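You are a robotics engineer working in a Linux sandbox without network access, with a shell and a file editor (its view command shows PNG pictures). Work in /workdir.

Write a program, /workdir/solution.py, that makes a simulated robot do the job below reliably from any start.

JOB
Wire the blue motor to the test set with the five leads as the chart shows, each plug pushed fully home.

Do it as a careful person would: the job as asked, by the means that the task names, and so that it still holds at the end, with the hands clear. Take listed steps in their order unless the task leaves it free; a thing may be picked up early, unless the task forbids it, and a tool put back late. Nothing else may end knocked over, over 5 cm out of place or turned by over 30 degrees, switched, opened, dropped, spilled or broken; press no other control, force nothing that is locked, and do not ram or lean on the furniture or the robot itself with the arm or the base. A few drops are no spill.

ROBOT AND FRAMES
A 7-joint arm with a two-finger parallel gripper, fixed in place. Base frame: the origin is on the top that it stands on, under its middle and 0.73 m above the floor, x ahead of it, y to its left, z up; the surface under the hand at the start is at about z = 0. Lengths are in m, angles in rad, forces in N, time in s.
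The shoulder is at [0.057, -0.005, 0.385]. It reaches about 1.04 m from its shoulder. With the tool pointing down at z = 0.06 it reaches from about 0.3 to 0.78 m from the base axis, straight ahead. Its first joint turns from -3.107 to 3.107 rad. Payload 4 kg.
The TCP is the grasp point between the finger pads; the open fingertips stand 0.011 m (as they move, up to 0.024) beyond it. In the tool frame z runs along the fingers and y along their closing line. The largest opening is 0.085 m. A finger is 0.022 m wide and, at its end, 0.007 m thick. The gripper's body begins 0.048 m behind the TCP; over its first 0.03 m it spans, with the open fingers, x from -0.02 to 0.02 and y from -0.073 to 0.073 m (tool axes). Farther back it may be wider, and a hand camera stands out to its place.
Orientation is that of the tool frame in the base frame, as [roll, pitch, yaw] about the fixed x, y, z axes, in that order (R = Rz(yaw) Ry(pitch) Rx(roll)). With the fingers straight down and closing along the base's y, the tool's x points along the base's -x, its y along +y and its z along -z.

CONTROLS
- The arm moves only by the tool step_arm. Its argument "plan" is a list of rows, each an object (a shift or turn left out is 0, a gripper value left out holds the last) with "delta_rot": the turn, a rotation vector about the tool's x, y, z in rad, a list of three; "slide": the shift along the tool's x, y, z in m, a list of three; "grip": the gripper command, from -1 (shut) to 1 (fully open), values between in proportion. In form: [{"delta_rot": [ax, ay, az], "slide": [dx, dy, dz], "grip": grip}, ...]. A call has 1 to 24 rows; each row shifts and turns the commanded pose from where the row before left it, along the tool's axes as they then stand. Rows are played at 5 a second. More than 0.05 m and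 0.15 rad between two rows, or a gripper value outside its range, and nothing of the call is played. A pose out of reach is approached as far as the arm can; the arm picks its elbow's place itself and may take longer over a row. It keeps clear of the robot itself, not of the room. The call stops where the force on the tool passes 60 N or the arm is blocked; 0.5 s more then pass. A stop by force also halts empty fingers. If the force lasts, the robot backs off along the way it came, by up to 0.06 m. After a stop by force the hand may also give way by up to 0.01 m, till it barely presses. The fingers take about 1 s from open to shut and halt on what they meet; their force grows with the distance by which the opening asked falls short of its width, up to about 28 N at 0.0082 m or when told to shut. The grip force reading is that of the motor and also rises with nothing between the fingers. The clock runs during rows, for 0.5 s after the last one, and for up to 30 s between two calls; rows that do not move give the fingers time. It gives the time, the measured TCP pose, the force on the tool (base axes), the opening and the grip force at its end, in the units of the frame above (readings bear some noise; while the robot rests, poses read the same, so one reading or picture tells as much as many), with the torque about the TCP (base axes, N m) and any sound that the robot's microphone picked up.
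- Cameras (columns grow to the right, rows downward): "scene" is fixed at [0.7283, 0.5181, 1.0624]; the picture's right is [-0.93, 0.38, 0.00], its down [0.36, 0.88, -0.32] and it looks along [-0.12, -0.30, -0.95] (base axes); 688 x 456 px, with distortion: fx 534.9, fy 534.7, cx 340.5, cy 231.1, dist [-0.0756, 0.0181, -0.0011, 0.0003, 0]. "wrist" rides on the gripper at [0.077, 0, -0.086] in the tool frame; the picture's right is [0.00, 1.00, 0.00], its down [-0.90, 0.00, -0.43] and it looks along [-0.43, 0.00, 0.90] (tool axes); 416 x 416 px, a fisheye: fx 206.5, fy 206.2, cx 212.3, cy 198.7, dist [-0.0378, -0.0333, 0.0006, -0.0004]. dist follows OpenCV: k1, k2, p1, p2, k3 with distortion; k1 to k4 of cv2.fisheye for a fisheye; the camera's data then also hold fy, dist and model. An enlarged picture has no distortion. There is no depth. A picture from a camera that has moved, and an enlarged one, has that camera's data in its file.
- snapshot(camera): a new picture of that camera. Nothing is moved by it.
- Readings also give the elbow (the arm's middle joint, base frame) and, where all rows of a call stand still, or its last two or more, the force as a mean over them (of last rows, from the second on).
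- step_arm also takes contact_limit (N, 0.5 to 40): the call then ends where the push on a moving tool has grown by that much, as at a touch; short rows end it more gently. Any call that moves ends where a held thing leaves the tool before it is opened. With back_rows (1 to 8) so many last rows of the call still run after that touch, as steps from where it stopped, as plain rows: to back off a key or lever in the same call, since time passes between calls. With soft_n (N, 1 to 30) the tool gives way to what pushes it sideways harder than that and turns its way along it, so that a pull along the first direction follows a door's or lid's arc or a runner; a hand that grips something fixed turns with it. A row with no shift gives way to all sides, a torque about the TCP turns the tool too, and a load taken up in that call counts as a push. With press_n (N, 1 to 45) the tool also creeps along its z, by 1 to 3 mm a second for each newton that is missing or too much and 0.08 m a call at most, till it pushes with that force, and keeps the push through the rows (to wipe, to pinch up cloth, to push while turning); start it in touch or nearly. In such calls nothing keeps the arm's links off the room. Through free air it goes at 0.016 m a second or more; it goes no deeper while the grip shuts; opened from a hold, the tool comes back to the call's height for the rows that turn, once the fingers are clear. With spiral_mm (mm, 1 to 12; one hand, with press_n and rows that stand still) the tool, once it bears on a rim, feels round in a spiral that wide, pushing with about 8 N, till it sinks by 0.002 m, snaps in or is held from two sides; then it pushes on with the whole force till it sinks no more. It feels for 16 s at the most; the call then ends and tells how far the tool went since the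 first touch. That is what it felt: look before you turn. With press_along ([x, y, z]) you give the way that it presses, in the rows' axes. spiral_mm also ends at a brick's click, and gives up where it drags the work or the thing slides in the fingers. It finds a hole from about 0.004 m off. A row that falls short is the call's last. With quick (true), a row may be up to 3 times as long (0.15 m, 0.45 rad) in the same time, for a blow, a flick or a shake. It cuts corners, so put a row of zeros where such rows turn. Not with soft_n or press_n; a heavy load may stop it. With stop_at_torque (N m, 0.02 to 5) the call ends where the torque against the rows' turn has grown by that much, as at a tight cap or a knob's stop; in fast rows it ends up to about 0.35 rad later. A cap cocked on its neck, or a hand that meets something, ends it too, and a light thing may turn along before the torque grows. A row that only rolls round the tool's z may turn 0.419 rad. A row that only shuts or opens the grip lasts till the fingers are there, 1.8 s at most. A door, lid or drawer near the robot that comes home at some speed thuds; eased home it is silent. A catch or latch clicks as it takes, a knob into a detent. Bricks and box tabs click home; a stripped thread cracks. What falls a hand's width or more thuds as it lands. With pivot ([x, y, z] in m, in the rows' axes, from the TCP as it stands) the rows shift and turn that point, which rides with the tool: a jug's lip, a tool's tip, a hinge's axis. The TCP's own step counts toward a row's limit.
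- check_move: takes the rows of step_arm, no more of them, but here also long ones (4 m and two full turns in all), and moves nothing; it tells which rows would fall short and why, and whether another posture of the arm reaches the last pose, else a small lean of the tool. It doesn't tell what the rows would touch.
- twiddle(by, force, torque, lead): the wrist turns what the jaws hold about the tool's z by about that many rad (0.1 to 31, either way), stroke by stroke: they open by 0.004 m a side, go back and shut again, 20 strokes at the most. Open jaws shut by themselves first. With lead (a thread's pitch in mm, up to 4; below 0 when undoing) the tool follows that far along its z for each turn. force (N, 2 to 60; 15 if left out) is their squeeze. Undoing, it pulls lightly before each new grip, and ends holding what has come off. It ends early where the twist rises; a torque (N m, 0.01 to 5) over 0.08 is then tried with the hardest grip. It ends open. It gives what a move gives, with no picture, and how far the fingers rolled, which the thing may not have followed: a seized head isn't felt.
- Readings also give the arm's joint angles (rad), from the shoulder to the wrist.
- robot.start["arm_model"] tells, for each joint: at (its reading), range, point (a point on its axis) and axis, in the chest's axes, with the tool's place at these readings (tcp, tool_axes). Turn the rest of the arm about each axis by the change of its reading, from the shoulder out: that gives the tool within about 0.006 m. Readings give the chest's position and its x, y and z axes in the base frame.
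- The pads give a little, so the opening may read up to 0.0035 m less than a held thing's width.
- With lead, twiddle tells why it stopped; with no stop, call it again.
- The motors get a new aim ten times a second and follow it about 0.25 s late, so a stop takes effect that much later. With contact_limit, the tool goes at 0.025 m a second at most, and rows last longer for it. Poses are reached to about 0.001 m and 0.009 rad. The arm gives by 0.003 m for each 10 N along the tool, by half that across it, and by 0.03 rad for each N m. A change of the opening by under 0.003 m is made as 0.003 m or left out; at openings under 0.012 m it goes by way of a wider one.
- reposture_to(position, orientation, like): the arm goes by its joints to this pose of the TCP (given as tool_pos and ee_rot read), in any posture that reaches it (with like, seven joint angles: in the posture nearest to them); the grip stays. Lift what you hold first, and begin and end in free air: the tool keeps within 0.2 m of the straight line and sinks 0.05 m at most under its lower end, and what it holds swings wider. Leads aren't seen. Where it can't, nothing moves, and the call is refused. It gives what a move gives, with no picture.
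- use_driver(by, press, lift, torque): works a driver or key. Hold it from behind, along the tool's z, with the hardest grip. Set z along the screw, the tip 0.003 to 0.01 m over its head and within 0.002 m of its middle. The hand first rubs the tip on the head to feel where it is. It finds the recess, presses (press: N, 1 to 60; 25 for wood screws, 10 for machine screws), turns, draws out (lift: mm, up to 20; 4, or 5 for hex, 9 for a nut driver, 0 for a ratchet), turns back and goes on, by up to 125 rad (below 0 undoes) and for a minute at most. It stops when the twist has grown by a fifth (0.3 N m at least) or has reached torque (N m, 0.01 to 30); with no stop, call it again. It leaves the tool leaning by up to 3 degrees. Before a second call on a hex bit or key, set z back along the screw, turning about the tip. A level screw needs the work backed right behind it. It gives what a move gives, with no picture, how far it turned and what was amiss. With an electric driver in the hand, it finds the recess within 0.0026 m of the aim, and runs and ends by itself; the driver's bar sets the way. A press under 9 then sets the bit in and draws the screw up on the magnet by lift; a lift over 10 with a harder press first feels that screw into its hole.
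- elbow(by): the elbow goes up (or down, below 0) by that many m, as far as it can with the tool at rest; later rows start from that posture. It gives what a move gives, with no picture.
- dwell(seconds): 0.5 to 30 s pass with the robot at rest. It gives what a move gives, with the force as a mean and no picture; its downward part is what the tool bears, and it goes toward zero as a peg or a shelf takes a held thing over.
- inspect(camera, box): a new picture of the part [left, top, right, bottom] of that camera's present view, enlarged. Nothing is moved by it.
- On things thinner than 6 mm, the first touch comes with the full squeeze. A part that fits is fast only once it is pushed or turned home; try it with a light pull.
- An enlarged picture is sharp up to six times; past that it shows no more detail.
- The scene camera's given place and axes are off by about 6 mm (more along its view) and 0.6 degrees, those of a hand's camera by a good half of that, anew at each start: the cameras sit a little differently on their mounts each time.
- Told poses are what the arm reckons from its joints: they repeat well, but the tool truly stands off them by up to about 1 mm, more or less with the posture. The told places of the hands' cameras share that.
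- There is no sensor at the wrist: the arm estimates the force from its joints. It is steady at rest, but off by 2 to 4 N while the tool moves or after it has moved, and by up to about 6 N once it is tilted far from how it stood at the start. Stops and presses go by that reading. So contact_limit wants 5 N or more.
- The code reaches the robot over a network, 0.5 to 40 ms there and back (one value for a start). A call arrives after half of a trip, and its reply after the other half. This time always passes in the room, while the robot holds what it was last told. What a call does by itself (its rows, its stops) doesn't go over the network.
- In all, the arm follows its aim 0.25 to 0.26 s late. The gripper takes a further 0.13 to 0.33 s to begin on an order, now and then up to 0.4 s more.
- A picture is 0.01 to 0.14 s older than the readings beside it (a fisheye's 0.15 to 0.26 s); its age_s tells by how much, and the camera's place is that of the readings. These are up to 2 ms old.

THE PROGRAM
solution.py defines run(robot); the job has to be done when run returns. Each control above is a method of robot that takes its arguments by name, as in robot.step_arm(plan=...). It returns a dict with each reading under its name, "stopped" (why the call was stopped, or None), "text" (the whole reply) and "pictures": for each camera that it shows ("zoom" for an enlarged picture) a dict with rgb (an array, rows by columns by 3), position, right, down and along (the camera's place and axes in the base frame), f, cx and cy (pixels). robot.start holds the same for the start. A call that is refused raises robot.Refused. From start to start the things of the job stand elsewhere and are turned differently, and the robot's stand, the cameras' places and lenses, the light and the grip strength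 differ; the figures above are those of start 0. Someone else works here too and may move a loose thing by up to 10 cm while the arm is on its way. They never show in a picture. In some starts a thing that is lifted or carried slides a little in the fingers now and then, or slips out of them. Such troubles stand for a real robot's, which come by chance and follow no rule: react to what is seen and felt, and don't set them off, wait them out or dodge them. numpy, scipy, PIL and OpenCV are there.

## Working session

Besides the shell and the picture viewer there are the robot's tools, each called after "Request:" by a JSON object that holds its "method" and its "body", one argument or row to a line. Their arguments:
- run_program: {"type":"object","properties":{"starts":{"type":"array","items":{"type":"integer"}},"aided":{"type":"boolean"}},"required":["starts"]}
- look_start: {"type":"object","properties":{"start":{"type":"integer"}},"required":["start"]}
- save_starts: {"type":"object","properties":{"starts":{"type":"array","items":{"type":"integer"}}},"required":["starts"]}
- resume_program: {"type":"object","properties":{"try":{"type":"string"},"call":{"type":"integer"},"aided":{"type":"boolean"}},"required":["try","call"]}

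Start 0 reads:
time_s: 0.0
tool_pos: [0.5423, 0.0394, 0.3583]
ee_rot: [-3.142, 0.003, 3.142]
contact_force: [0.0, 0.0, 0.0]
wrist_torque: [0.0, 0.0, 0.0]
finger_gap: 0.0851
gripper_force: 0.0
joint angles: [-0.552, 0.763, -1.246, 1.401, 0.719, 1.473, 2.475]
elbow: [0.298, -0.1581, 0.693]
chest position: [0.0001, 0.0001, 0.3849]
chest axes: [[1.0, -0.0004, 0.0], [0.0004, 1.0, 0.0], [0.0, 0.0, 1.0]]
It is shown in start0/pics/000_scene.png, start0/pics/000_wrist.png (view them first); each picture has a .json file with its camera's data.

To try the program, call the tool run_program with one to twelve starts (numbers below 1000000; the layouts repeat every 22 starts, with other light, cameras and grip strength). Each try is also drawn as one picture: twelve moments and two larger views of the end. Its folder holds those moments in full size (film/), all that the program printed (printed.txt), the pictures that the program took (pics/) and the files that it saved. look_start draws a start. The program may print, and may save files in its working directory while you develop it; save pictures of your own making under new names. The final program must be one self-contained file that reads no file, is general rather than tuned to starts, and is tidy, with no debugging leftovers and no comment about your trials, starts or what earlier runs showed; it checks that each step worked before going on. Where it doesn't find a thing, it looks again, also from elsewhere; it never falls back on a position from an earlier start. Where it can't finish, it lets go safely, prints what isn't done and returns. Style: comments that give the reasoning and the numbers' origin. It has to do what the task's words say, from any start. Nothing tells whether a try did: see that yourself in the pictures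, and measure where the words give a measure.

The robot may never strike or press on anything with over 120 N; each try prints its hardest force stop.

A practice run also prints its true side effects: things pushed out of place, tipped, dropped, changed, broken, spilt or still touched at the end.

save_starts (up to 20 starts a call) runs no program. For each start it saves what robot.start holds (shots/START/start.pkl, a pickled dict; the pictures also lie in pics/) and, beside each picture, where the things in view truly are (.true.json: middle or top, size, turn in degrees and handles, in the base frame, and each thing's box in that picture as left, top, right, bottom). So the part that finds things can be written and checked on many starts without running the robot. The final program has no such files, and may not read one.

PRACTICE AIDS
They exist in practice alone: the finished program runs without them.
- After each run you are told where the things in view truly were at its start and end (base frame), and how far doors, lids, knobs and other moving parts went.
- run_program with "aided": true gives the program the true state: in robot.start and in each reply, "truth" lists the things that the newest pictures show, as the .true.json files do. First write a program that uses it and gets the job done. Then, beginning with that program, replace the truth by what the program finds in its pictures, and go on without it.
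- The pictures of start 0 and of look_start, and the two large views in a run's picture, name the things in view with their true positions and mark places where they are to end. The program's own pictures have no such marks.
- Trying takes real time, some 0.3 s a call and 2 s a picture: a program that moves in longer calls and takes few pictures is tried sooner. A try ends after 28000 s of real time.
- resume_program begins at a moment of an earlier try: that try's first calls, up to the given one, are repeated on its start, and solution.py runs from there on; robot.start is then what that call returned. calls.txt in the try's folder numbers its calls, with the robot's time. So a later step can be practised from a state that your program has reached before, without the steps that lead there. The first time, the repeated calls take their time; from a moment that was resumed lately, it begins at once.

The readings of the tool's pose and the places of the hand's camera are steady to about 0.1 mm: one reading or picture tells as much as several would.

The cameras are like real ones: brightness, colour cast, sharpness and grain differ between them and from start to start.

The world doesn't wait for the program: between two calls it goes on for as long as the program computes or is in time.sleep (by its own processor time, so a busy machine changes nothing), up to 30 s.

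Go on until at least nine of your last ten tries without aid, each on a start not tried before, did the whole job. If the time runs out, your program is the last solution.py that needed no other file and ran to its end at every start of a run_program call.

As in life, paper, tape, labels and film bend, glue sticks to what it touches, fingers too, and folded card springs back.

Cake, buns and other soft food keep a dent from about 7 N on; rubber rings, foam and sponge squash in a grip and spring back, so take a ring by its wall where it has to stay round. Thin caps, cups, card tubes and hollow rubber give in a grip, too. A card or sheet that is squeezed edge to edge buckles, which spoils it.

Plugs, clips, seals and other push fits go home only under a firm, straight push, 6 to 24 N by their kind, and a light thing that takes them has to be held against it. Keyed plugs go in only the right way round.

```bash
cd /workdir; ls -laR . | head -50; cat start0/pics/*.json; nproc; free -g; python3 -c "import cv2, numpy, scipy; print(cv2.__version__, numpy.__version__, scipy.__version__)"
```

```text
.:
total 16
drwxr-xr-x  4 agent agent 4096 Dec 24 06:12 .
drwxr-xr-x 22 root  root  4096 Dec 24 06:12 ..
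drwxr-xr-x  2 agent agent 4096 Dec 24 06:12 pics
drwxr-xr-x  3 agent agent 4096 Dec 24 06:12 start0

./pics:
total 8
drwxr-xr-x 2 agent agent 4096 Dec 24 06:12 .
drwxr-xr-x 4 agent agent 4096 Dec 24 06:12 ..

./start0:
total 12
drwxr-xr-x 3 agent agent 4096 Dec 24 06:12 .
drwxr-xr-x 4 agent agent 4096 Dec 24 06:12 ..
drwxr-xr-x 2 agent agent 4096 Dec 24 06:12 pics

./start0/pics:
total 620
drwxr-xr-x 2 agent agent   4096 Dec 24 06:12 .
drwxr-xr-x 3 agent agent   4096 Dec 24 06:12 ..
-rw-r--r-- 1 agent agent    276 Jan  1  1970 000_scene.json
-rw-r--r-- 1 agent agent 391696 Jan  1  1970 000_scene.png
-rw-r--r-- 1 agent agent    275 Jan  1  1970 000_wrist.json
-rw-r--r-- 1 agent agent 221615 Jan  1  1970 000_wrist.png
{"position": [0.7283, 0.5181, 1.0624], "right": [-0.9266, 0.3762, 0.0], "down": [0.3562, 0.8775, -0.321], "along": [-0.1207, -0.2974, -0.9471], "f": 534.9, "cx": 340.5, "cy": 231.1, "fy": 534.7, "dist": [-0.0756, 0.0181, -0.0011, 0.0003, 0], "model": "radial", "age_s": 0.136}{"position": [0.4654, 0.0394, 0.4437], "right": [0.0011, 1.0, -0.0007], "down": [0.9021, -0.0007, 0.4315], "along": [0.4315, -0.0011, -0.9021], "f": 206.5, "cx": 212.3, "cy": 198.7, "fy": 206.2, "dist": [-0.0378, -0.0333, 0.0006, -0.0004], "model": "fisheye", "age_s": 0.179}2
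               total        used        free      shared  buff/cache   available
Mem:               3           0           3           0           0           3
Swap:              0           0           0
4.12.0 2.3.5 1.16.1
```

View /workdir/start0/pics/000_scene.png

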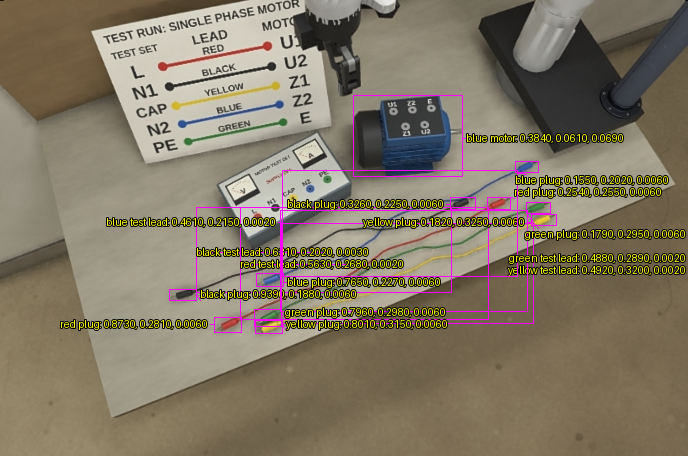

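View /workdir/start0/pics/000_wrist.png

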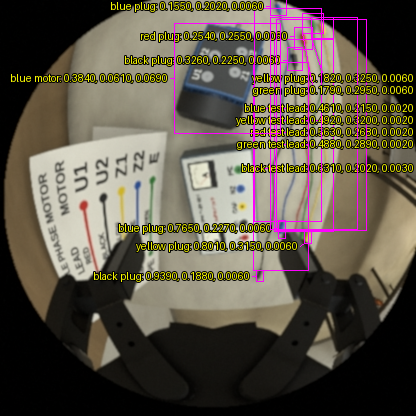

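Request:
{"method": "save_starts", "body": {
  "starts": [0,1,2,3,4,5,6,7,8,9,10,11,12,13,14,15,16,17,18,19]
}}

```text
shots/0: start.pkl, pics/000_scene.true.json, pics/000_wrist.true.json
shots/1: start.pkl, pics/000_scene.true.json, pics/000_wrist.true.json
shots/2: start.pkl, pics/000_scene.true.json, pics/000_wrist.true.json
shots/3: start.pkl, pics/000_scene.true.json, pics/000_wrist.true.json
shots/4: start.pkl, pics/000_scene.true.json, pics/000_wrist.true.json
shots/5: start.pkl, pics/000_scene.true.json, pics/000_wrist.true.json
shots/6: start.pkl, pics/000_scene.true.json, pics/000_wrist.true.json
shots/7: start.pkl, pics/000_scene.true.json, pics/000_wrist.true.json
shots/8: start.pkl, pics/000_scene.true.json, pics/000_wrist.true.json
shots/9: start.pkl, pics/000_scene.true.json, pics/000_wrist.true.json
shots/10: start.pkl, pics/000_scene.true.json, pics/000_wrist.true.json
shots/11: start.pkl, pics/000_scene.true.json, pics/000_wrist.true.json
shots/12: start.pkl, pics/000_scene.true.json, pics/000_wrist.true.json
shots/13: start.pkl, pics/000_scene.true.json, pics/000_wrist.true.json
shots/14: start.pkl, pics/000_scene.true.json, pics/000_wrist.true.json
shots/15: start.pkl, pics/000_scene.true.json, pics/000_wrist.true.json
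shots/16: start.pkl, pics/000_scene.true.json, pics/000_wrist.true.json
shots/17: start.pkl, pics/000_scene.true.json, pics/000_wrist.true.json
shots/18: start.pkl, pics/000_scene.true.json, pics/000_wrist.true.json
shots/19: start.pkl, pics/000_scene.true.json, pics/000_wrist.true.json
```

Request:
{"method": "save_starts", "body": {
  "starts": [20,21,22,23,24,25,26,27,28,29,30,31,32,33,34,35,36,37,38,39]
}}

```text
shots/20: start.pkl, pics/000_scene.true.json, pics/000_wrist.true.json
shots/21: start.pkl, pics/000_scene.true.json, pics/000_wrist.true.json
shots/22: start.pkl, pics/000_scene.true.json, pics/000_wrist.true.json
shots/23: start.pkl, pics/000_scene.true.json, pics/000_wrist.true.json
shots/24: start.pkl, pics/000_scene.true.json, pics/000_wrist.true.json
shots/25: start.pkl, pics/000_scene.true.json, pics/000_wrist.true.json
shots/26: start.pkl, pics/000_scene.true.json, pics/000_wrist.true.json
shots/27: start.pkl, pics/000_scene.true.json, pics/000_wrist.true.json
shots/28: start.pkl, pics/000_scene.true.json, pics/000_wrist.true.json
shots/29: start.pkl, pics/000_scene.true.json, pics/000_wrist.true.json
shots/30: start.pkl, pics/000_scene.true.json, pics/000_wrist.true.json
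shots/31: start.pkl, pics/000_scene.true.json, pics/000_wrist.true.json
shots/32: start.pkl, pics/000_scene.true.json, pics/000_wrist.true.json
shots/33: start.pkl, pics/000_scene.true.json, pics/000_wrist.true.json
shots/34: start.pkl, pics/000_scene.true.json, pics/000_wrist.true.json
shots/35: start.pkl, pics/000_scene.true.json, pics/000_wrist.true.json
shots/36: start.pkl, pics/000_scene.true.json, pics/000_wrist.true.json
shots/37: start.pkl, pics/000_scene.true.json, pics/000_wrist.true.json
shots/38: start.pkl, pics/000_scene.true.json, pics/000_wrist.true.json
shots/39: start.pkl, pics/000_scene.true.json, pics/000_wrist.true.json
```

```bash
cd /workdir; ls -R shots/0; cat shots/0/pics/000_scene.true.json; echo; python3 -c "
import pickle
s=pickle.load(open('shots/0/start.pkl','rb'))
for k,v in s.items():
    if k!='pictures': print(k,':',v)
for k,v in s['pictures'].items():
    print(k,{a:(b if a!='rgb' else b.shape) for a,b in v.items()})
"; pip list 2>/dev/null
```

```text
shots/0:
pics
start.pkl

shots/0/pics:
000_scene.json
000_scene.png
000_scene.true.json
000_wrist.json
000_wrist.png
000_wrist.true.json
{"time_s": 0.0, "things": [{"name": "red test lead", "centre": [0.563, 0.268, 0.002], "corners": [[0.282, 0.256, 0.006], [0.844, 0.278, 0.006], [0.844, 0.278, 0.006], [0.282, 0.256, 0.006]], "top_z": 0.006, "box": [240, 207, 488, 319]}, {"name": "red plug", "centre": [0.873, 0.281, 0.006], "size": [0.013, 0.013, 0.055], "yaw": 30.0, "tilt": 90, "foot_top_z": [0.0, 0.013], "box": [214, 317, 241, 332]}, {"name": "red plug", "centre": [0.254, 0.255, 0.006], "size": [0.013, 0.013, 0.055], "yaw": 52.0, "tilt": 90, "foot_top_z": [0.0, 0.013], "box": [487, 197, 510, 209]}, {"name": "black test lead", "centre": [0.631, 0.202, 0.003], "corners": [[0.911, 0.191,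 0.006], [0.911, 0.191, 0.006], [0.354, 0.226, 0.006], [0.354, 0.226, 0.006]], "top_z": 0.006, "box": [196, 207, 451, 292]}, {"name": "black plug", "centre": [0.939, 0.188, 0.006], "size": [0.013, 0.013, 0.055], "yaw": 84.0, "tilt": 90, "foot_top_z": [0.0, 0.013], "box": [169, 289, 196, 300]}, {"name": "black plug", "centre": [0.326, 0.225, 0.006], "size": [0.013, 0.013, 0.055], "yaw": -75.0, "tilt": 90, "foot_top_z": [0.0, 0.013], "box": [450, 197, 475, 209]}, {"name": "yellow test lead", "centre": [0.492, 0.32, 0.002], "corners": [[0.211, 0.324, 0.006], [0.773, 0.316, 0.006], [0.773, 0.316, 0.006], [0.211, 0.324, 0.006]], "top_z": 0.006, "box": [281, 223, 533, 323]}, {"name": "yellow plug", "centre": [0.801, 0.315, 0.006], "size": [0.013, 0.013, 0.055], "yaw": 62.0, "tilt": 90, "foot_top_z": [0.0, 0.013], "box": [255, 320, 282, 333]}, {"name": "yellow plug", "centre": [0.182, 0.325, 0.006], "size": [0.013, 0.013, 0.055], "yaw": 51.0, "tilt": 90, "foot_top_z": [0.0, 0.013], "box": [531, 214, 556, 225]}, {"name": "blue test lead", "centre": [0.461, 0.215, 0.002], "corners": [[0.183, 0.203, 0.006], [0.737, 0.227, 0.007], [0.737, 0.227, 0.007], [0.183, 0.203, 0.006]], "top_z": 0.007, "box": [282, 170, 517, 276]}, {"name": "blue plug", "centre": [0.765, 0.227, 0.006], "size": [0.013, 0.013, 0.055], "yaw": 109.0, "tilt": 90, "foot_top_z": [0.0, 0.013], "box": [256, 273, 283, 286]}, {"name": "blue plug", "centre": [0.155, 0.202, 0.006], "size": [0.013, 0.013, 0.055], "yaw": 93.0, "tilt": 90, "foot_top_z": [0.0, 0.013], "box": [515, 161, 538, 172]}, {"name": "green test lead", "centre": [0.488, 0.289, 0.002], "corners": [[0.208, 0.294, 0.006], [0.768, 0.294, 0.006], [0.768, 0.294, 0.006], [0.208, 0.294, 0.006]], "top_z": 0.006, "box": [280, 210, 527, 311]}, {"name": "green plug",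 "centre": [0.796, 0.298, 0.006], "size": [0.013, 0.013, 0.055], "yaw": 91.0, "tilt": 90, "foot_top_z": [0.0, 0.013], "box": [254, 309, 281, 326]}, {"name": "green plug", "centre": [0.179, 0.295, 0.006], "size": [0.013, 0.013, 0.055], "yaw": 80.0, "tilt": 90, "foot_top_z": [0.0, 0.013], "box": [526, 202, 550, 213]}, {"name": "blue motor", "centre": [0.384, 0.061, 0.069], "size": [0.224, 0.122, 0.138], "yaw": 164.0, "tilt": 0, "foot_top_z": [0.0, 0.138], "box": [353, 95, 462, 176]}]}
stopped : None
text : time_s: 0.0
tool_pos: [0.5423, 0.0394, 0.3583]
ee_rot: [-3.142, 0.003, 3.142]
contact_force: [0.0, 0.0, 0.0]
wrist_torque: [0.0, 0.0, 0.0]
finger_gap: 0.0851
gripper_force: 0.0
joint angles: [-0.552, 0.763, -1.246, 1.401, 0.719, 1.473, 2.475]
elbow: [0.298, -0.1581, 0.693]
chest position: [0.0001, 0.0001, 0.3849]
chest axes: [[1.0, -0.0004, 0.0], [0.0004, 1.0, 0.0], [0.0, 0.0, 1.0]]
time_s : 0.0
tool_pos : [0.5423, 0.0394, 0.3583]
ee_rot : [-3.142, 0.003, 3.142]
contact_force : [0.0, 0.0, 0.0]
wrist_torque : [0.0, 0.0, 0.0]
finger_gap : 0.0851
gripper_force : 0.0
joint angles : [-0.552, 0.763, -1.246, 1.401, 0.719, 1.473, 2.475]
elbow : [0.298, -0.1581, 0.693]
chest position : [0.0001, 0.0001, 0.3849]
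chest axes : [[1.0, -0.0004, 0.0], [0.0004, 1.0, 0.0], [0.0, 0.0, 1.0]]
arm_model : {'at': [-0.5517, 0.76184, -1.24669, 1.40202, 0.7189, 1.47341, 2.47418], 'range': [[-3.05433, 3.05433], [-2.19911, 2.19911], [-3.05433, 3.05433], [0.03491, 2.53073], [-3.05433, 3.05433], [-2.04204, 2.04204], [-3.05433, 3.05433]], 'point': [[0.06, 0.0, -0.1283], [0.0572, -0.0046, 0.0], [0.1775, -0.0861, 0.1523], [0.2985, -0.1582, 0.3086], [0.4589, -0.0258, 0.293], [0.5416, 0.0396, 0.2829], [0.5419, 0.0397, 0.1155]], 'axis': [[0.0, 0.0, 1.0], [0.5241, 0.8516, 0.0], [-0.5879, 0.3618, -0.7235], [-0.4173, 0.6306, 0.6544], [-0.782, -0.616, 0.0951], [-0.619, 0.7854, -0.0016], [-0.0027, 0.0, 1.0]], 'slides': [False, False, False, False, False, False, False], 'tcp': [0.5423, 0.0398, -0.0266], 'tool_axes': [[-1.0, 0.0, -0.0027], [0.0, 1.0, 0.0], [0.0027, 0.0, -1.0]]}
scene {'position': array([0.7283, 0.5181, 1.0624]), 'right': array([-0.9266,  0.3762,  0.    ]), 'down': array([ 0.3562,  0.8775, -0.321 ]), 'along': array([-0.1207, -0.2974, -0.9471]), 'f': 534.9, 'cx': 340.5, 'cy': 231.1, 'fy': 534.7, 'dist': array([-0.0756,  0.0181, -0.0011,  0.0003,  0.    ]), 'model': 'radial', 'age_s': 0.136, 'rgb': (456, 688, 3)}
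wrist {'position': array([0.4654, 0.0394, 0.4437]), 'right': array([ 1.1e-03,  1.0e+00, -7.0e-04]), 'down': array([ 9.021e-01, -7.000e-04,  4.315e-01]), 'along': array([ 0.4315, -0.0011, -0.9021]), 'f': 206.5, 'cx': 212.3, 'cy': 198.7, 'fy': 206.2, 'dist': array([-0.0378, -0.0333,  0.0006, -0.0004]), 'model': 'fisheye', 'age_s': 0.179, 'rgb': (416, 416, 3)}
```

```bash
cd /workdir; mkdir -p v; python3 -c "
import cv2,numpy as np
for g in range(4):
    ims=[]
    for i in range(g*6,g*6+6):
        im=cv2.imread(f'shots/{i}/pics/000_scene.png'); cv2.putText(im,str(i),(10,440),0,1,(0,0,255),2); ims.append(im)
    cv2.imwrite(f'v/m{g}.png',np.vstack([np.hstack(ims[k:k+2]) for k in (0,2,4)]))
"
```

```text
(no output)
```

View /workdir/v/m0.png

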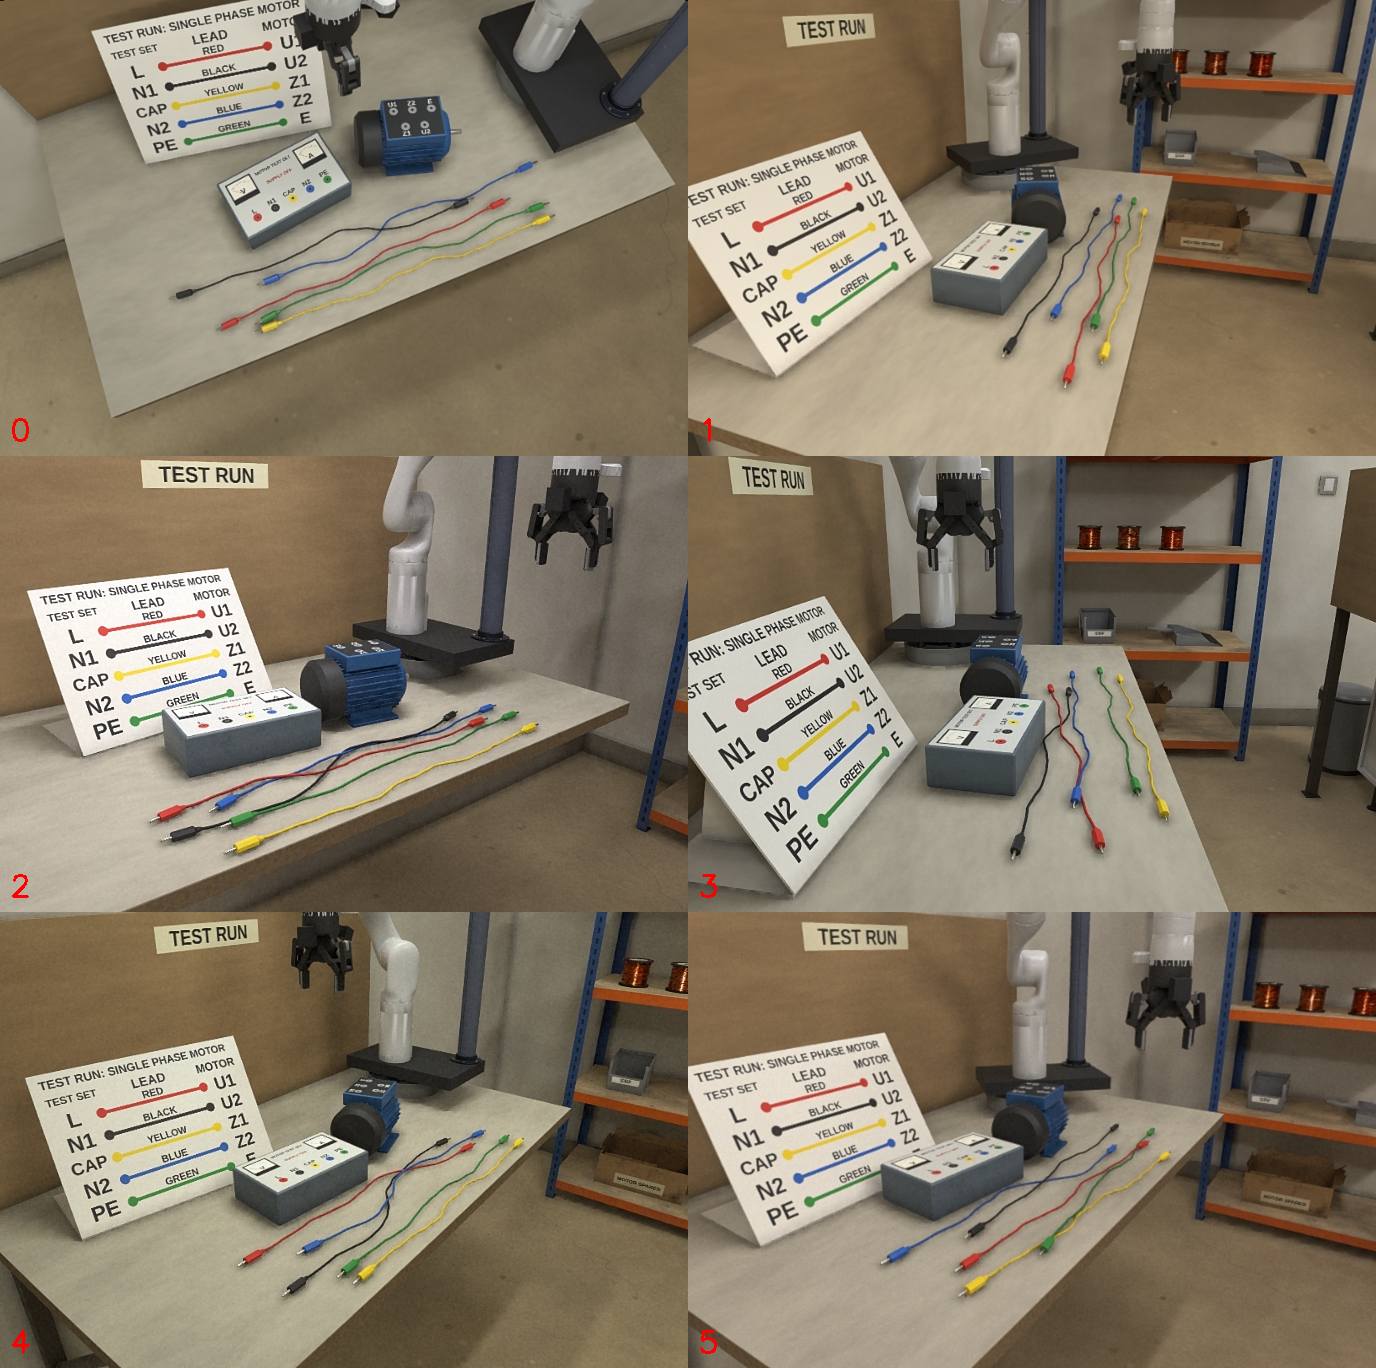

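View /workdir/v/m1.png

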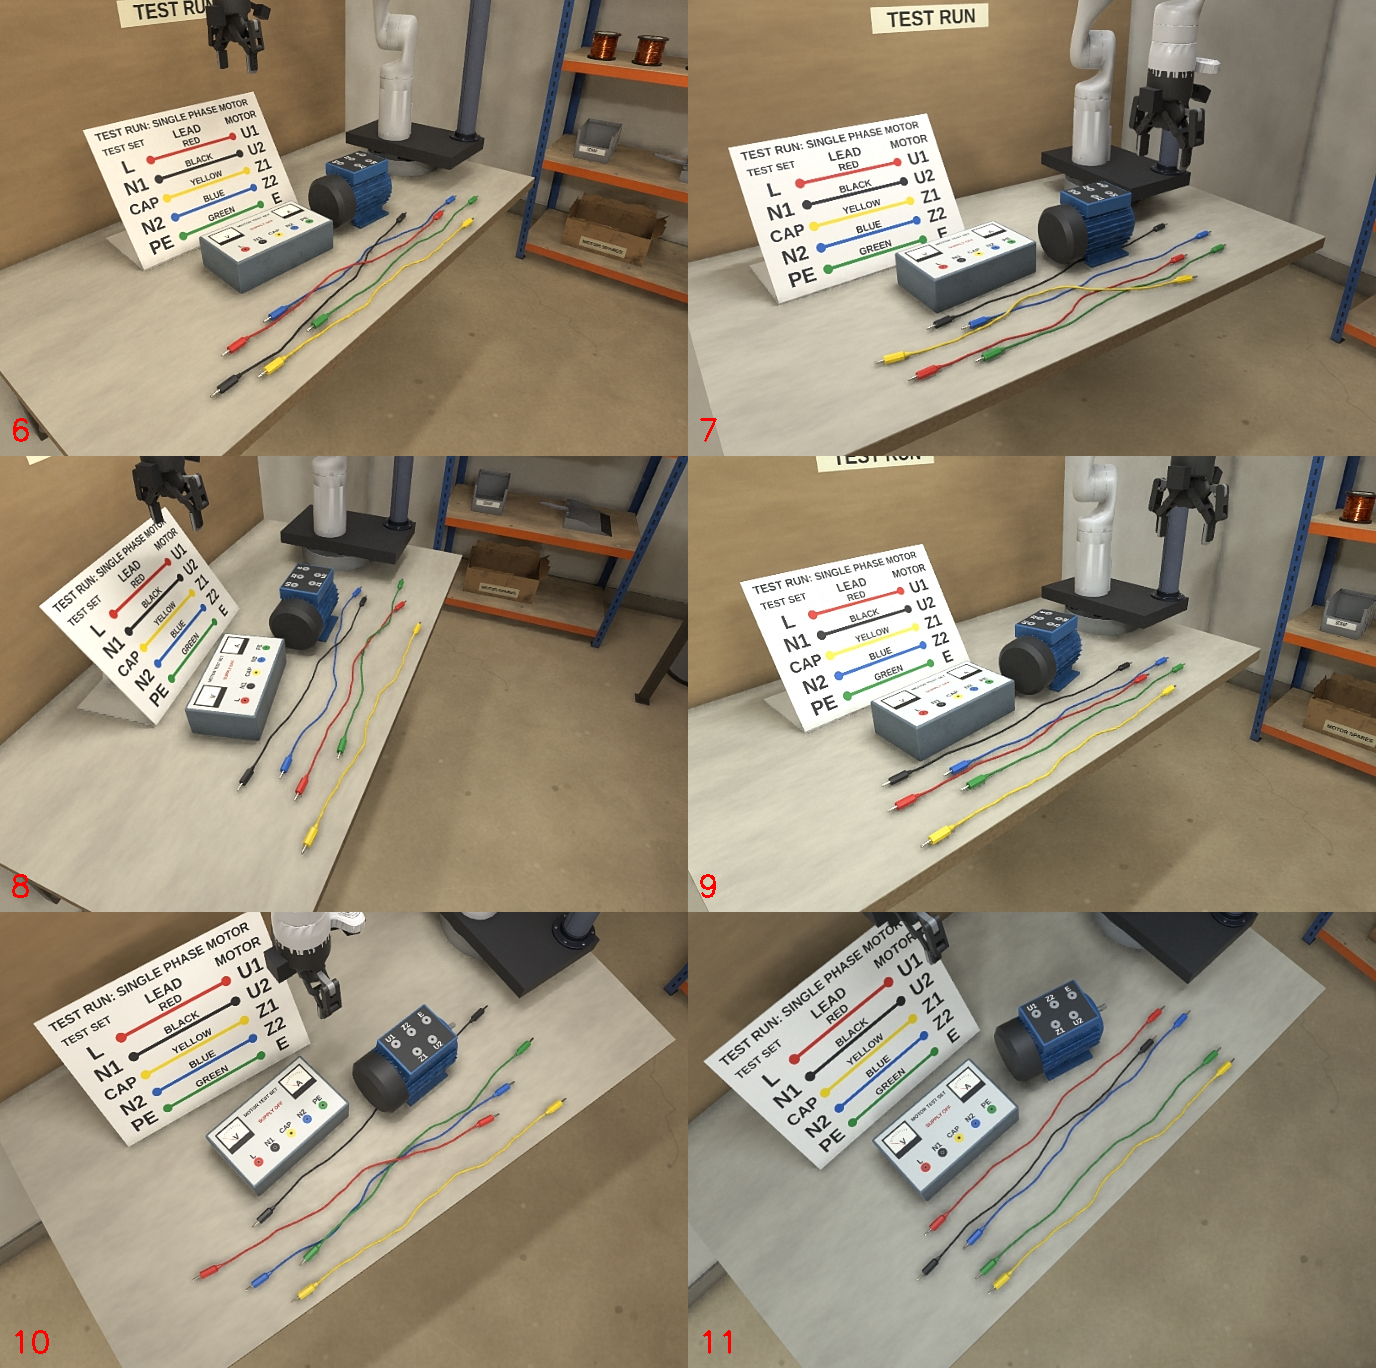

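View /workdir/v/m2.png

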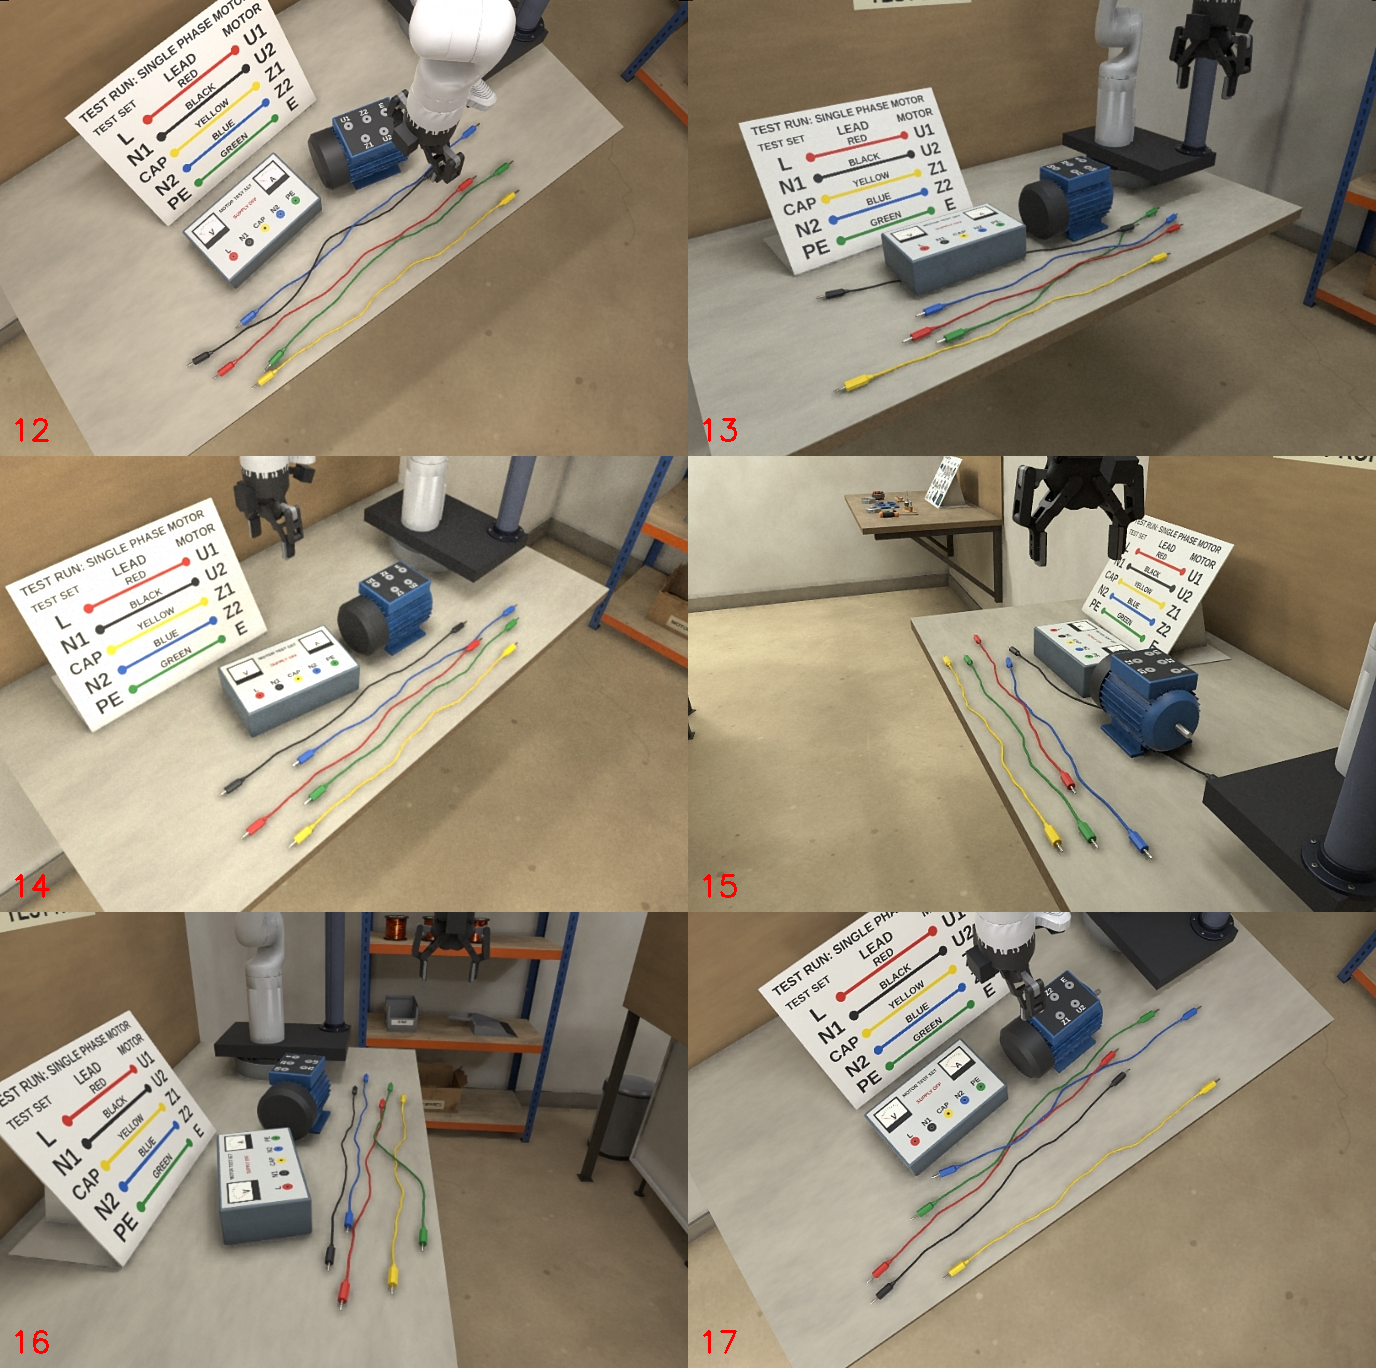

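View /workdir/v/m3.png

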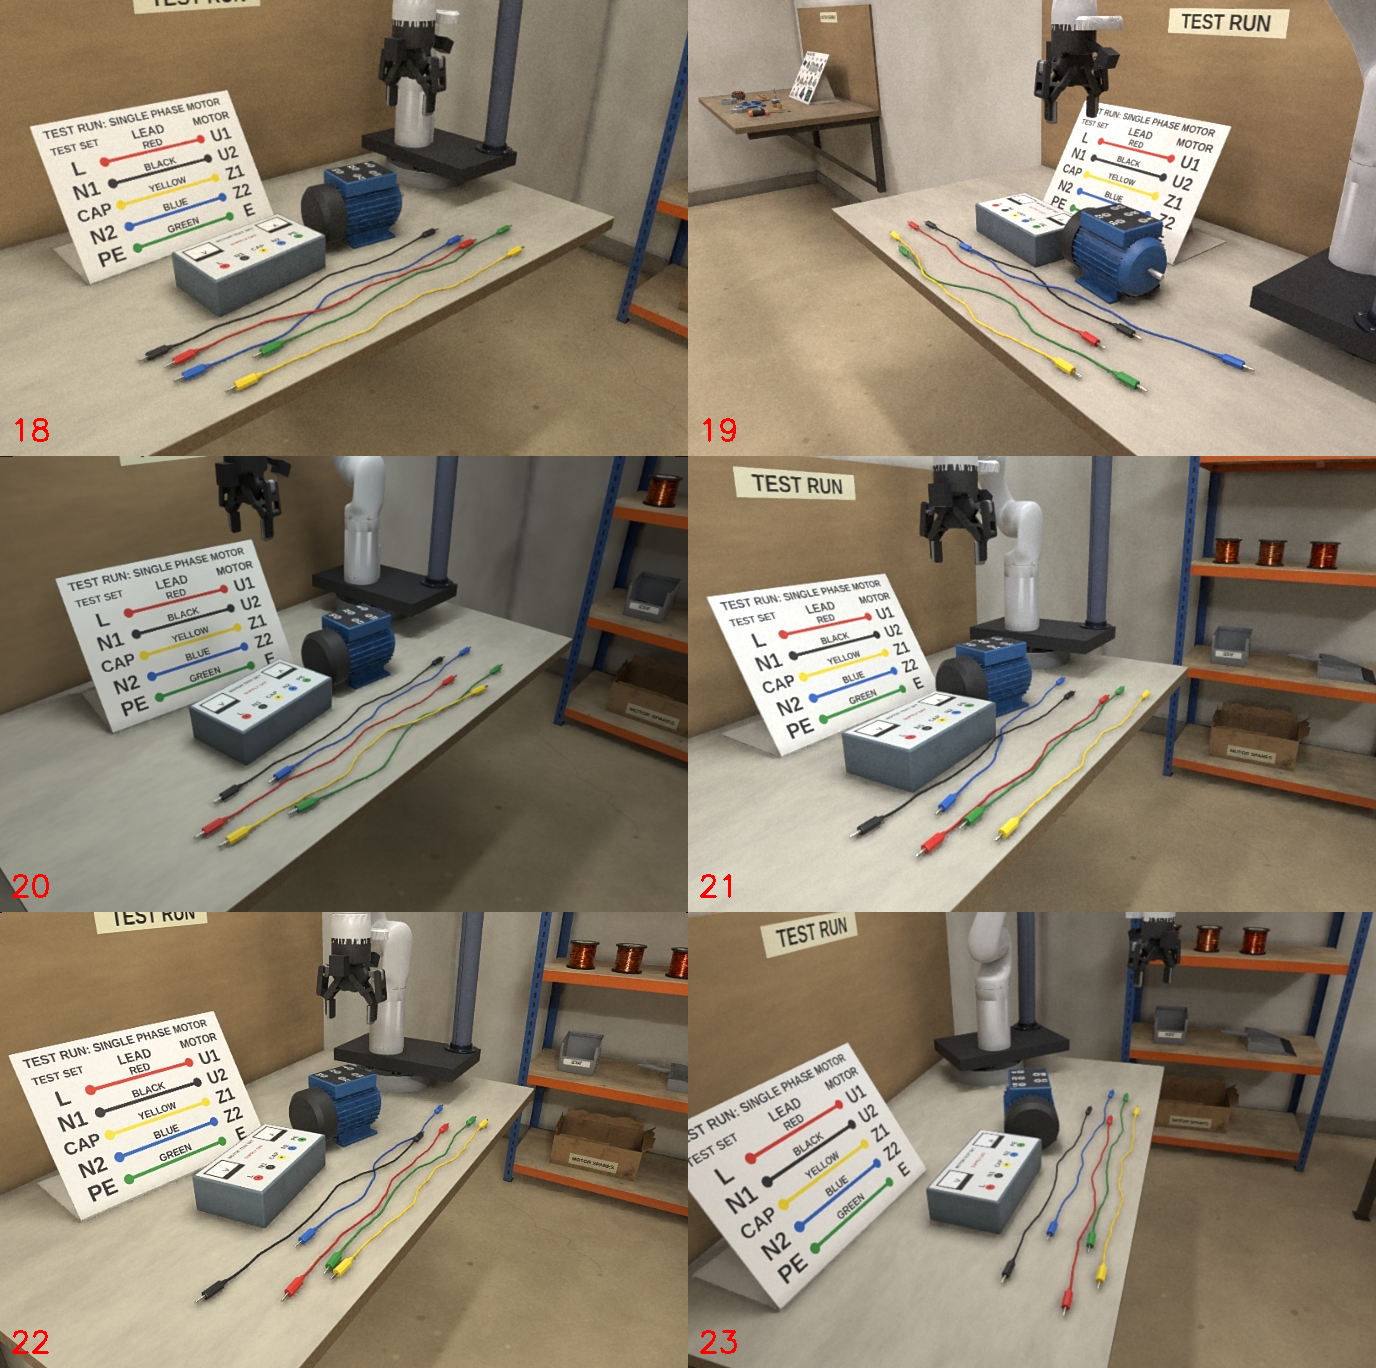

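```bash
cd /workdir; python3 -c "
import json,pickle,numpy as np
for i in range(24):
    t=json.load(open(f'shots/{i}/pics/000_scene.true.json'))['things']
    s=pickle.load(open(f'shots/{i}/start.pkl','rb'))
    m=[x for x in t if 'motor' in x['name']]
    print(i,'tool',s['tool_pos'],'motor',[(x['centre'],x['yaw']) for x in m],'sh',s['arm_model']['point'][1], 'others',[x['name'] for x in t if 'plug' not in x['name'] and 'lead' not in x['name'] and 'motor' not in x['name']])
    print('    ',' '.join(x['name'][:3]+'(%.3f,%.3f,%.3f)'%tuple(x['centre']) for x in t if 'plug' in x['name']))
"; python3 -m pip list 2>/dev/null | head -40; python3 -c "import mujoco" ; python3 -c "import matplotlib; print('mpl')"; which gcc g++
```

```text
0 tool [0.5423, 0.0394, 0.3583] motor [([0.384, 0.061, 0.069], 164.0)] sh [0.0572, -0.0046, 0.0] others []
     red(0.873,0.281,0.006) red(0.254,0.255,0.006) bla(0.939,0.188,0.006) bla(0.326,0.225,0.006) yel(0.801,0.315,0.006) yel(0.182,0.325,0.006) blu(0.765,0.227,0.006) blu(0.155,0.202,0.006) gre(0.796,0.298,0.006) gre(0.179,0.295,0.006)
1 tool [0.5254, 0.1404, 0.266] motor [([0.403, -0.075, 0.069], 155.0)] sh [0.0591, -0.0053, 0.0] others []
     red(0.914,-0.293,0.006) red(0.456,0.123,0.006) bla(0.812,-0.339,0.006) bla(0.385,0.109,0.006) yel(0.894,-0.217,0.006) yel(0.448,0.212,0.006) blu(0.758,-0.226,0.006) blu(0.329,0.221,0.006) gre(0.817,-0.183,0.006) gre(0.367,0.242,0.006)
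2 tool [0.1168, 0.4444, 0.3203] motor [([0.333, 0.167, 0.069], 171.0)] sh [0.0653, -0.0011, 0.0] others []
     red(0.799,0.316,0.006) red(0.186,0.348,0.006) bla(0.804,0.373,0.006) bla(0.205,0.294,0.006) yel(0.748,0.441,0.006) yel(0.129,0.426,0.006) blu(0.722,0.336,0.006) blu(0.112,0.311,0.006) gre(0.726,0.386,0.006) gre(0.107,0.365,0.006)
3 tool [0.5473, 0.1547, 0.3125] motor [([0.392, 0.196, 0.069], 178.0)] sh [0.0593, -0.0053, 0.0] others []
     red(0.908,0.381,0.006) red(0.295,0.307,0.006) bla(0.927,0.278,0.006) bla(0.316,0.349,0.006) yel(0.830,0.476,0.006) yel(0.211,0.474,0.006) blu(0.800,0.354,0.008) blu(0.183,0.359,0.006) gre(0.763,0.446,0.006) gre(0.144,0.429,0.006)
4 tool [0.4632, 0.068, 0.3704] motor [([0.381, 0.143, 0.069], -163.0)] sh [0.0571, -0.0045, 0.0] others []
     red(0.880,0.258,0.006) red(0.275,0.353,0.006) bla(0.885,0.363,0.006) bla(0.286,0.292,0.006) yel(0.796,0.429,0.006) yel(0.177,0.437,0.006) blu(0.797,0.315,0.006) blu(0.190,0.339,0.006) gre(0.800,0.400,0.006) gre(0.181,0.402,0.006)
5 tool [0.568, 0.1382, 0.2705] motor [([0.344, -0.05, 0.069], 144.0)] sh [0.0589, -0.0053, 0.0] others []
     red(0.810,-0.262,0.006) red(0.395,0.198,0.007) bla(0.718,-0.240,0.006) bla(0.263,0.178,0.006) yel(0.869,-0.263,0.006) yel(0.474,0.213,0.006) blu(0.769,-0.365,0.006) blu(0.407,0.115,0.006) gre(0.788,-0.139,0.007) gre(0.312,0.255,0.006)
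6 tool [0.5348, -0.0967, 0.3584] motor [] sh [0.0616, -0.0051, 0.0] others ['wiring chart']
     red(0.871,0.229,0.006) red(0.255,0.264,0.006) bla(0.935,0.282,0.006) bla(0.322,0.199,0.007) yel(0.866,0.308,0.006) yel(0.248,0.337,0.006) blu(0.772,0.222,0.006) blu(0.158,0.247,0.006) gre(0.742,0.295,0.006) gre(0.123,0.292,0.006)
7 tool [0.2913, 0.4446, 0.2697] motor [([0.266, 0.255, 0.069], 179.0)] sh [0.0646, -0.0029, 0.0] others []
     red(0.757,0.432,0.006) red(0.145,0.396,0.006) bla(0.673,0.325,0.006) bla(0.057,0.262,0.006) yel(0.783,0.370,0.006) yel(0.203,0.464,0.006) blu(0.624,0.361,0.006) blu(0.005,0.348,0.006) gre(0.652,0.449,0.006) gre(0.035,0.414,0.006)
8 tool [0.5522, -0.1144, 0.3196] motor [] sh [0.0614, -0.0052, 0.0] others ['wiring chart']
     red(0.828,0.260,0.006) red(0.212,0.265,0.007) bla(0.847,0.159,0.006) bla(0.229,0.167,0.006) yel(0.912,0.314,0.006) yel(0.293,0.331,0.006) blu(0.796,0.214,0.006) blu(0.192,0.136,0.006) gre(0.717,0.293,0.006) gre(0.108,0.235,0.006)
9 tool [0.2693, 0.3727, 0.3391] motor [([0.38, 0.135, 0.069], -165.0)] sh [0.0645, -0.0029, 0.0] others []
     red(0.858,0.288,0.006) red(0.239,0.299,0.006) bla(0.833,0.229,0.006) bla(0.214,0.235,0.006) yel(0.863,0.383,0.006) yel(0.244,0.374,0.006) blu(0.744,0.275,0.006) blu(0.125,0.281,0.006) gre(0.749,0.325,0.006) gre(0.130,0.329,0.006)
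10 tool [0.536, 0.0891, 0.305] motor [([0.376, 0.194, 0.069], -175.0)] sh [0.0582, -0.0051, 0.0] others []
     red(0.927,0.304,0.006) red(0.315,0.371,0.006) bla(0.786,0.277,0.006) bla(0.175,0.176,0.006) yel(0.801,0.436,0.006) yel(0.182,0.428,0.006) blu(0.858,0.371,0.006) blu(0.244,0.338,0.006) gre(0.754,0.386,0.007) gre(0.146,0.290,0.006)
11 tool [0.5414, -0.0511, 0.3524] motor [] sh [0.0622, -0.0049, 0.0] others ['wiring chart']
     red(0.800,0.212,0.006) red(0.181,0.202,0.006) bla(0.863,0.263,0.006) bla(0.245,0.237,0.006) yel(0.787,0.370,0.006) yel(0.168,0.381,0.006) blu(0.768,0.279,0.006) blu(0.150,0.247,0.006) gre(0.788,0.336,0.006) gre(0.169,0.346,0.006)
12 tool [0.3857, 0.3197, 0.2697] motor [([0.369, 0.185, 0.069], 167.0)] sh [0.0633, -0.0042, 0.0] others []
     red(0.856,0.377,0.006) red(0.237,0.359,0.006) bla(0.884,0.331,0.006) bla(0.278,0.295,0.006) yel(0.804,0.435,0.006) yel(0.185,0.436,0.006) blu(0.768,0.322,0.006) blu(0.150,0.271,0.006) gre(0.767,0.417,0.006) gre(0.150,0.379,0.006)
13 tool [0.2468, 0.3876, 0.3389] motor [([0.326, 0.154, 0.069], -179.0)] sh [0.0646, -0.0028, 0.0] others []
     red(0.779,0.307,0.006) red(0.160,0.306,0.006) bla(0.852,0.115,0.006) bla(0.248,0.250,0.011) yel(0.902,0.351,0.006) yel(0.283,0.372,0.006) blu(0.733,0.260,0.006) blu(0.127,0.270,0.006) gre(0.738,0.341,0.006) gre(0.137,0.221,0.006)
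14 tool [0.542, 0.0447, 0.2869] motor [([0.591, 0.13, 0.035], 168.0)] sh [0.0574, -0.0047, 0.0] others []
     red(0.838,0.322,0.006) red(0.219,0.307,0.006) bla(0.817,0.233,0.006) bla(0.199,0.249,0.006) yel(0.792,0.387,0.006) yel(0.173,0.369,0.006) blu(0.685,0.274,0.006) blu(0.066,0.294,0.006) gre(0.721,0.345,0.006) gre(0.102,0.325,0.006)
15 tool [0.2377, 0.3485, 0.3676] motor [([0.384, 0.135, 0.069], -178.0)] sh [0.0646, -0.0028, 0.0] others []
     red(0.914,0.290,0.006) red(0.295,0.320,0.006) bla(0.813,0.231,0.006) bla(0.212,0.106,0.006) yel(0.808,0.390,0.006) yel(0.189,0.388,0.006) blu(0.755,0.262,0.006) blu(0.139,0.288,0.006) gre(0.798,0.344,0.006) gre(0.179,0.343,0.006)
16 tool [0.3143, 0.4285, 0.3286] motor [([0.333, 0.128, 0.069], 172.0)] sh [0.0644, -0.0031, 0.0] others []
     red(0.850,0.270,0.006) red(0.233,0.315,0.007) bla(0.780,0.244,0.006) bla(0.161,0.244,0.006) yel(0.815,0.337,0.006) yel(0.198,0.367,0.006) blu(0.693,0.265,0.006) blu(0.074,0.269,0.006) gre(0.725,0.385,0.006) gre(0.130,0.335,0.006)
17 tool [0.4485, 0.1871, 0.3235] motor [([0.324, 0.161, 0.069], -174.0)] sh [0.0601, -0.0054, 0.0] others []
     red(0.874,0.357,0.006) red(0.263,0.259,0.007) bla(0.888,0.394,0.006) bla(0.275,0.308,0.006) yel(0.757,0.435,0.006) yel(0.138,0.427,0.006) blu(0.671,0.269,0.006) blu(0.059,0.278,0.006) gre(0.746,0.309,0.006) gre(0.137,0.231,0.006)
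18 tool [0.3405, 0.2565, 0.2881] motor [([0.373, 0.159, 0.069], 172.0)] sh [0.0631, -0.0044, 0.0] others []
     red(0.855,0.327,0.006) red(0.240,0.346,0.006) bla(0.882,0.293,0.006) bla(0.264,0.263,0.006) yel(0.810,0.429,0.006) yel(0.191,0.428,0.006) blu(0.858,0.366,0.006) blu(0.247,0.318,0.006) gre(0.744,0.387,0.006) gre(0.127,0.352,0.006)
19 tool [0.4694, 0.274, 0.3125] motor [([0.384, 0.226, 0.069], 175.0)] sh [0.062, -0.005, 0.0] others []
     red(0.886,0.402,0.006) red(0.267,0.397,0.006) bla(0.864,0.368,0.006) bla(0.251,0.337,0.006) yel(0.850,0.464,0.006) yel(0.237,0.475,0.006) blu(0.701,0.370,0.006) blu(0.094,0.273,0.006) gre(0.762,0.485,0.006) gre(0.159,0.426,0.006)
20 tool [0.5242, 0.1258, 0.3355] motor [] sh [0.0585, -0.0052, 0.0] others ['wiring chart']
     red(0.847,0.388,0.006) red(0.229,0.403,0.006) bla(0.785,0.346,0.006) bla(0.166,0.333,0.006) yel(0.834,0.427,0.006) yel(0.222,0.473,0.007) blu(0.696,0.372,0.006) blu(0.077,0.352,0.006) gre(0.723,0.453,0.006) gre(0.112,0.454,0.006)
21 tool [0.5249, 0.1405, 0.3233] motor [([0.384, 0.113, 0.069], 166.0)] sh [0.0589, -0.0053, 0.0] others []
     red(0.858,0.328,0.006) red(0.239,0.316,0.006) bla(0.870,0.232,0.006) bla(0.253,0.237,0.006) yel(0.783,0.393,0.006) yel(0.164,0.387,0.006) blu(0.772,0.286,0.006) blu(0.168,0.173,0.006) gre(0.783,0.338,0.006) gre(0.164,0.326,0.006)
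22 tool [0.4098, 0.0959, 0.2747] motor [([0.384, 0.061, 0.069], 164.0)] sh [0.058, -0.005, 0.0] others []
     red(0.873,0.281,0.006) red(0.254,0.255,0.006) bla(0.939,0.188,0.006) bla(0.326,0.225,0.006) yel(0.801,0.315,0.006) yel(0.182,0.325,0.006) blu(0.765,0.227,0.006) blu(0.155,0.202,0.006) gre(0.796,0.298,0.006) gre(0.179,0.295,0.006)
23 tool [0.3713, 0.2922, 0.3117] motor [([0.403, -0.075, 0.069], 155.0)] sh [0.0632, -0.0043, 0.0] others []
     red(0.914,-0.293,0.006) red(0.456,0.123,0.006) bla(0.812,-0.339,0.006) bla(0.385,0.109,0.006) yel(0.894,-0.217,0.006) yel(0.448,0.212,0.006) blu(0.758,-0.226,0.006) blu(0.329,0.221,0.006) gre(0.817,-0.183,0.006) gre(0.367,0.242,0.006)Traceback (most recent call last):
  File "<string>", line 1, in <module>
    import matplotlib; print('mpl')
    ^^^^^^^^^^^^^^^^^
ModuleNotFoundError: No module named 'matplotlib'
which: no gcc in (/usr/local/sbin:/usr/local/bin:/usr/sbin:/usr/bin:/sbin:/bin)
which: no g++ in (/usr/local/sbin:/usr/local/bin:/usr/sbin:/usr/bin:/sbin:/bin)
```

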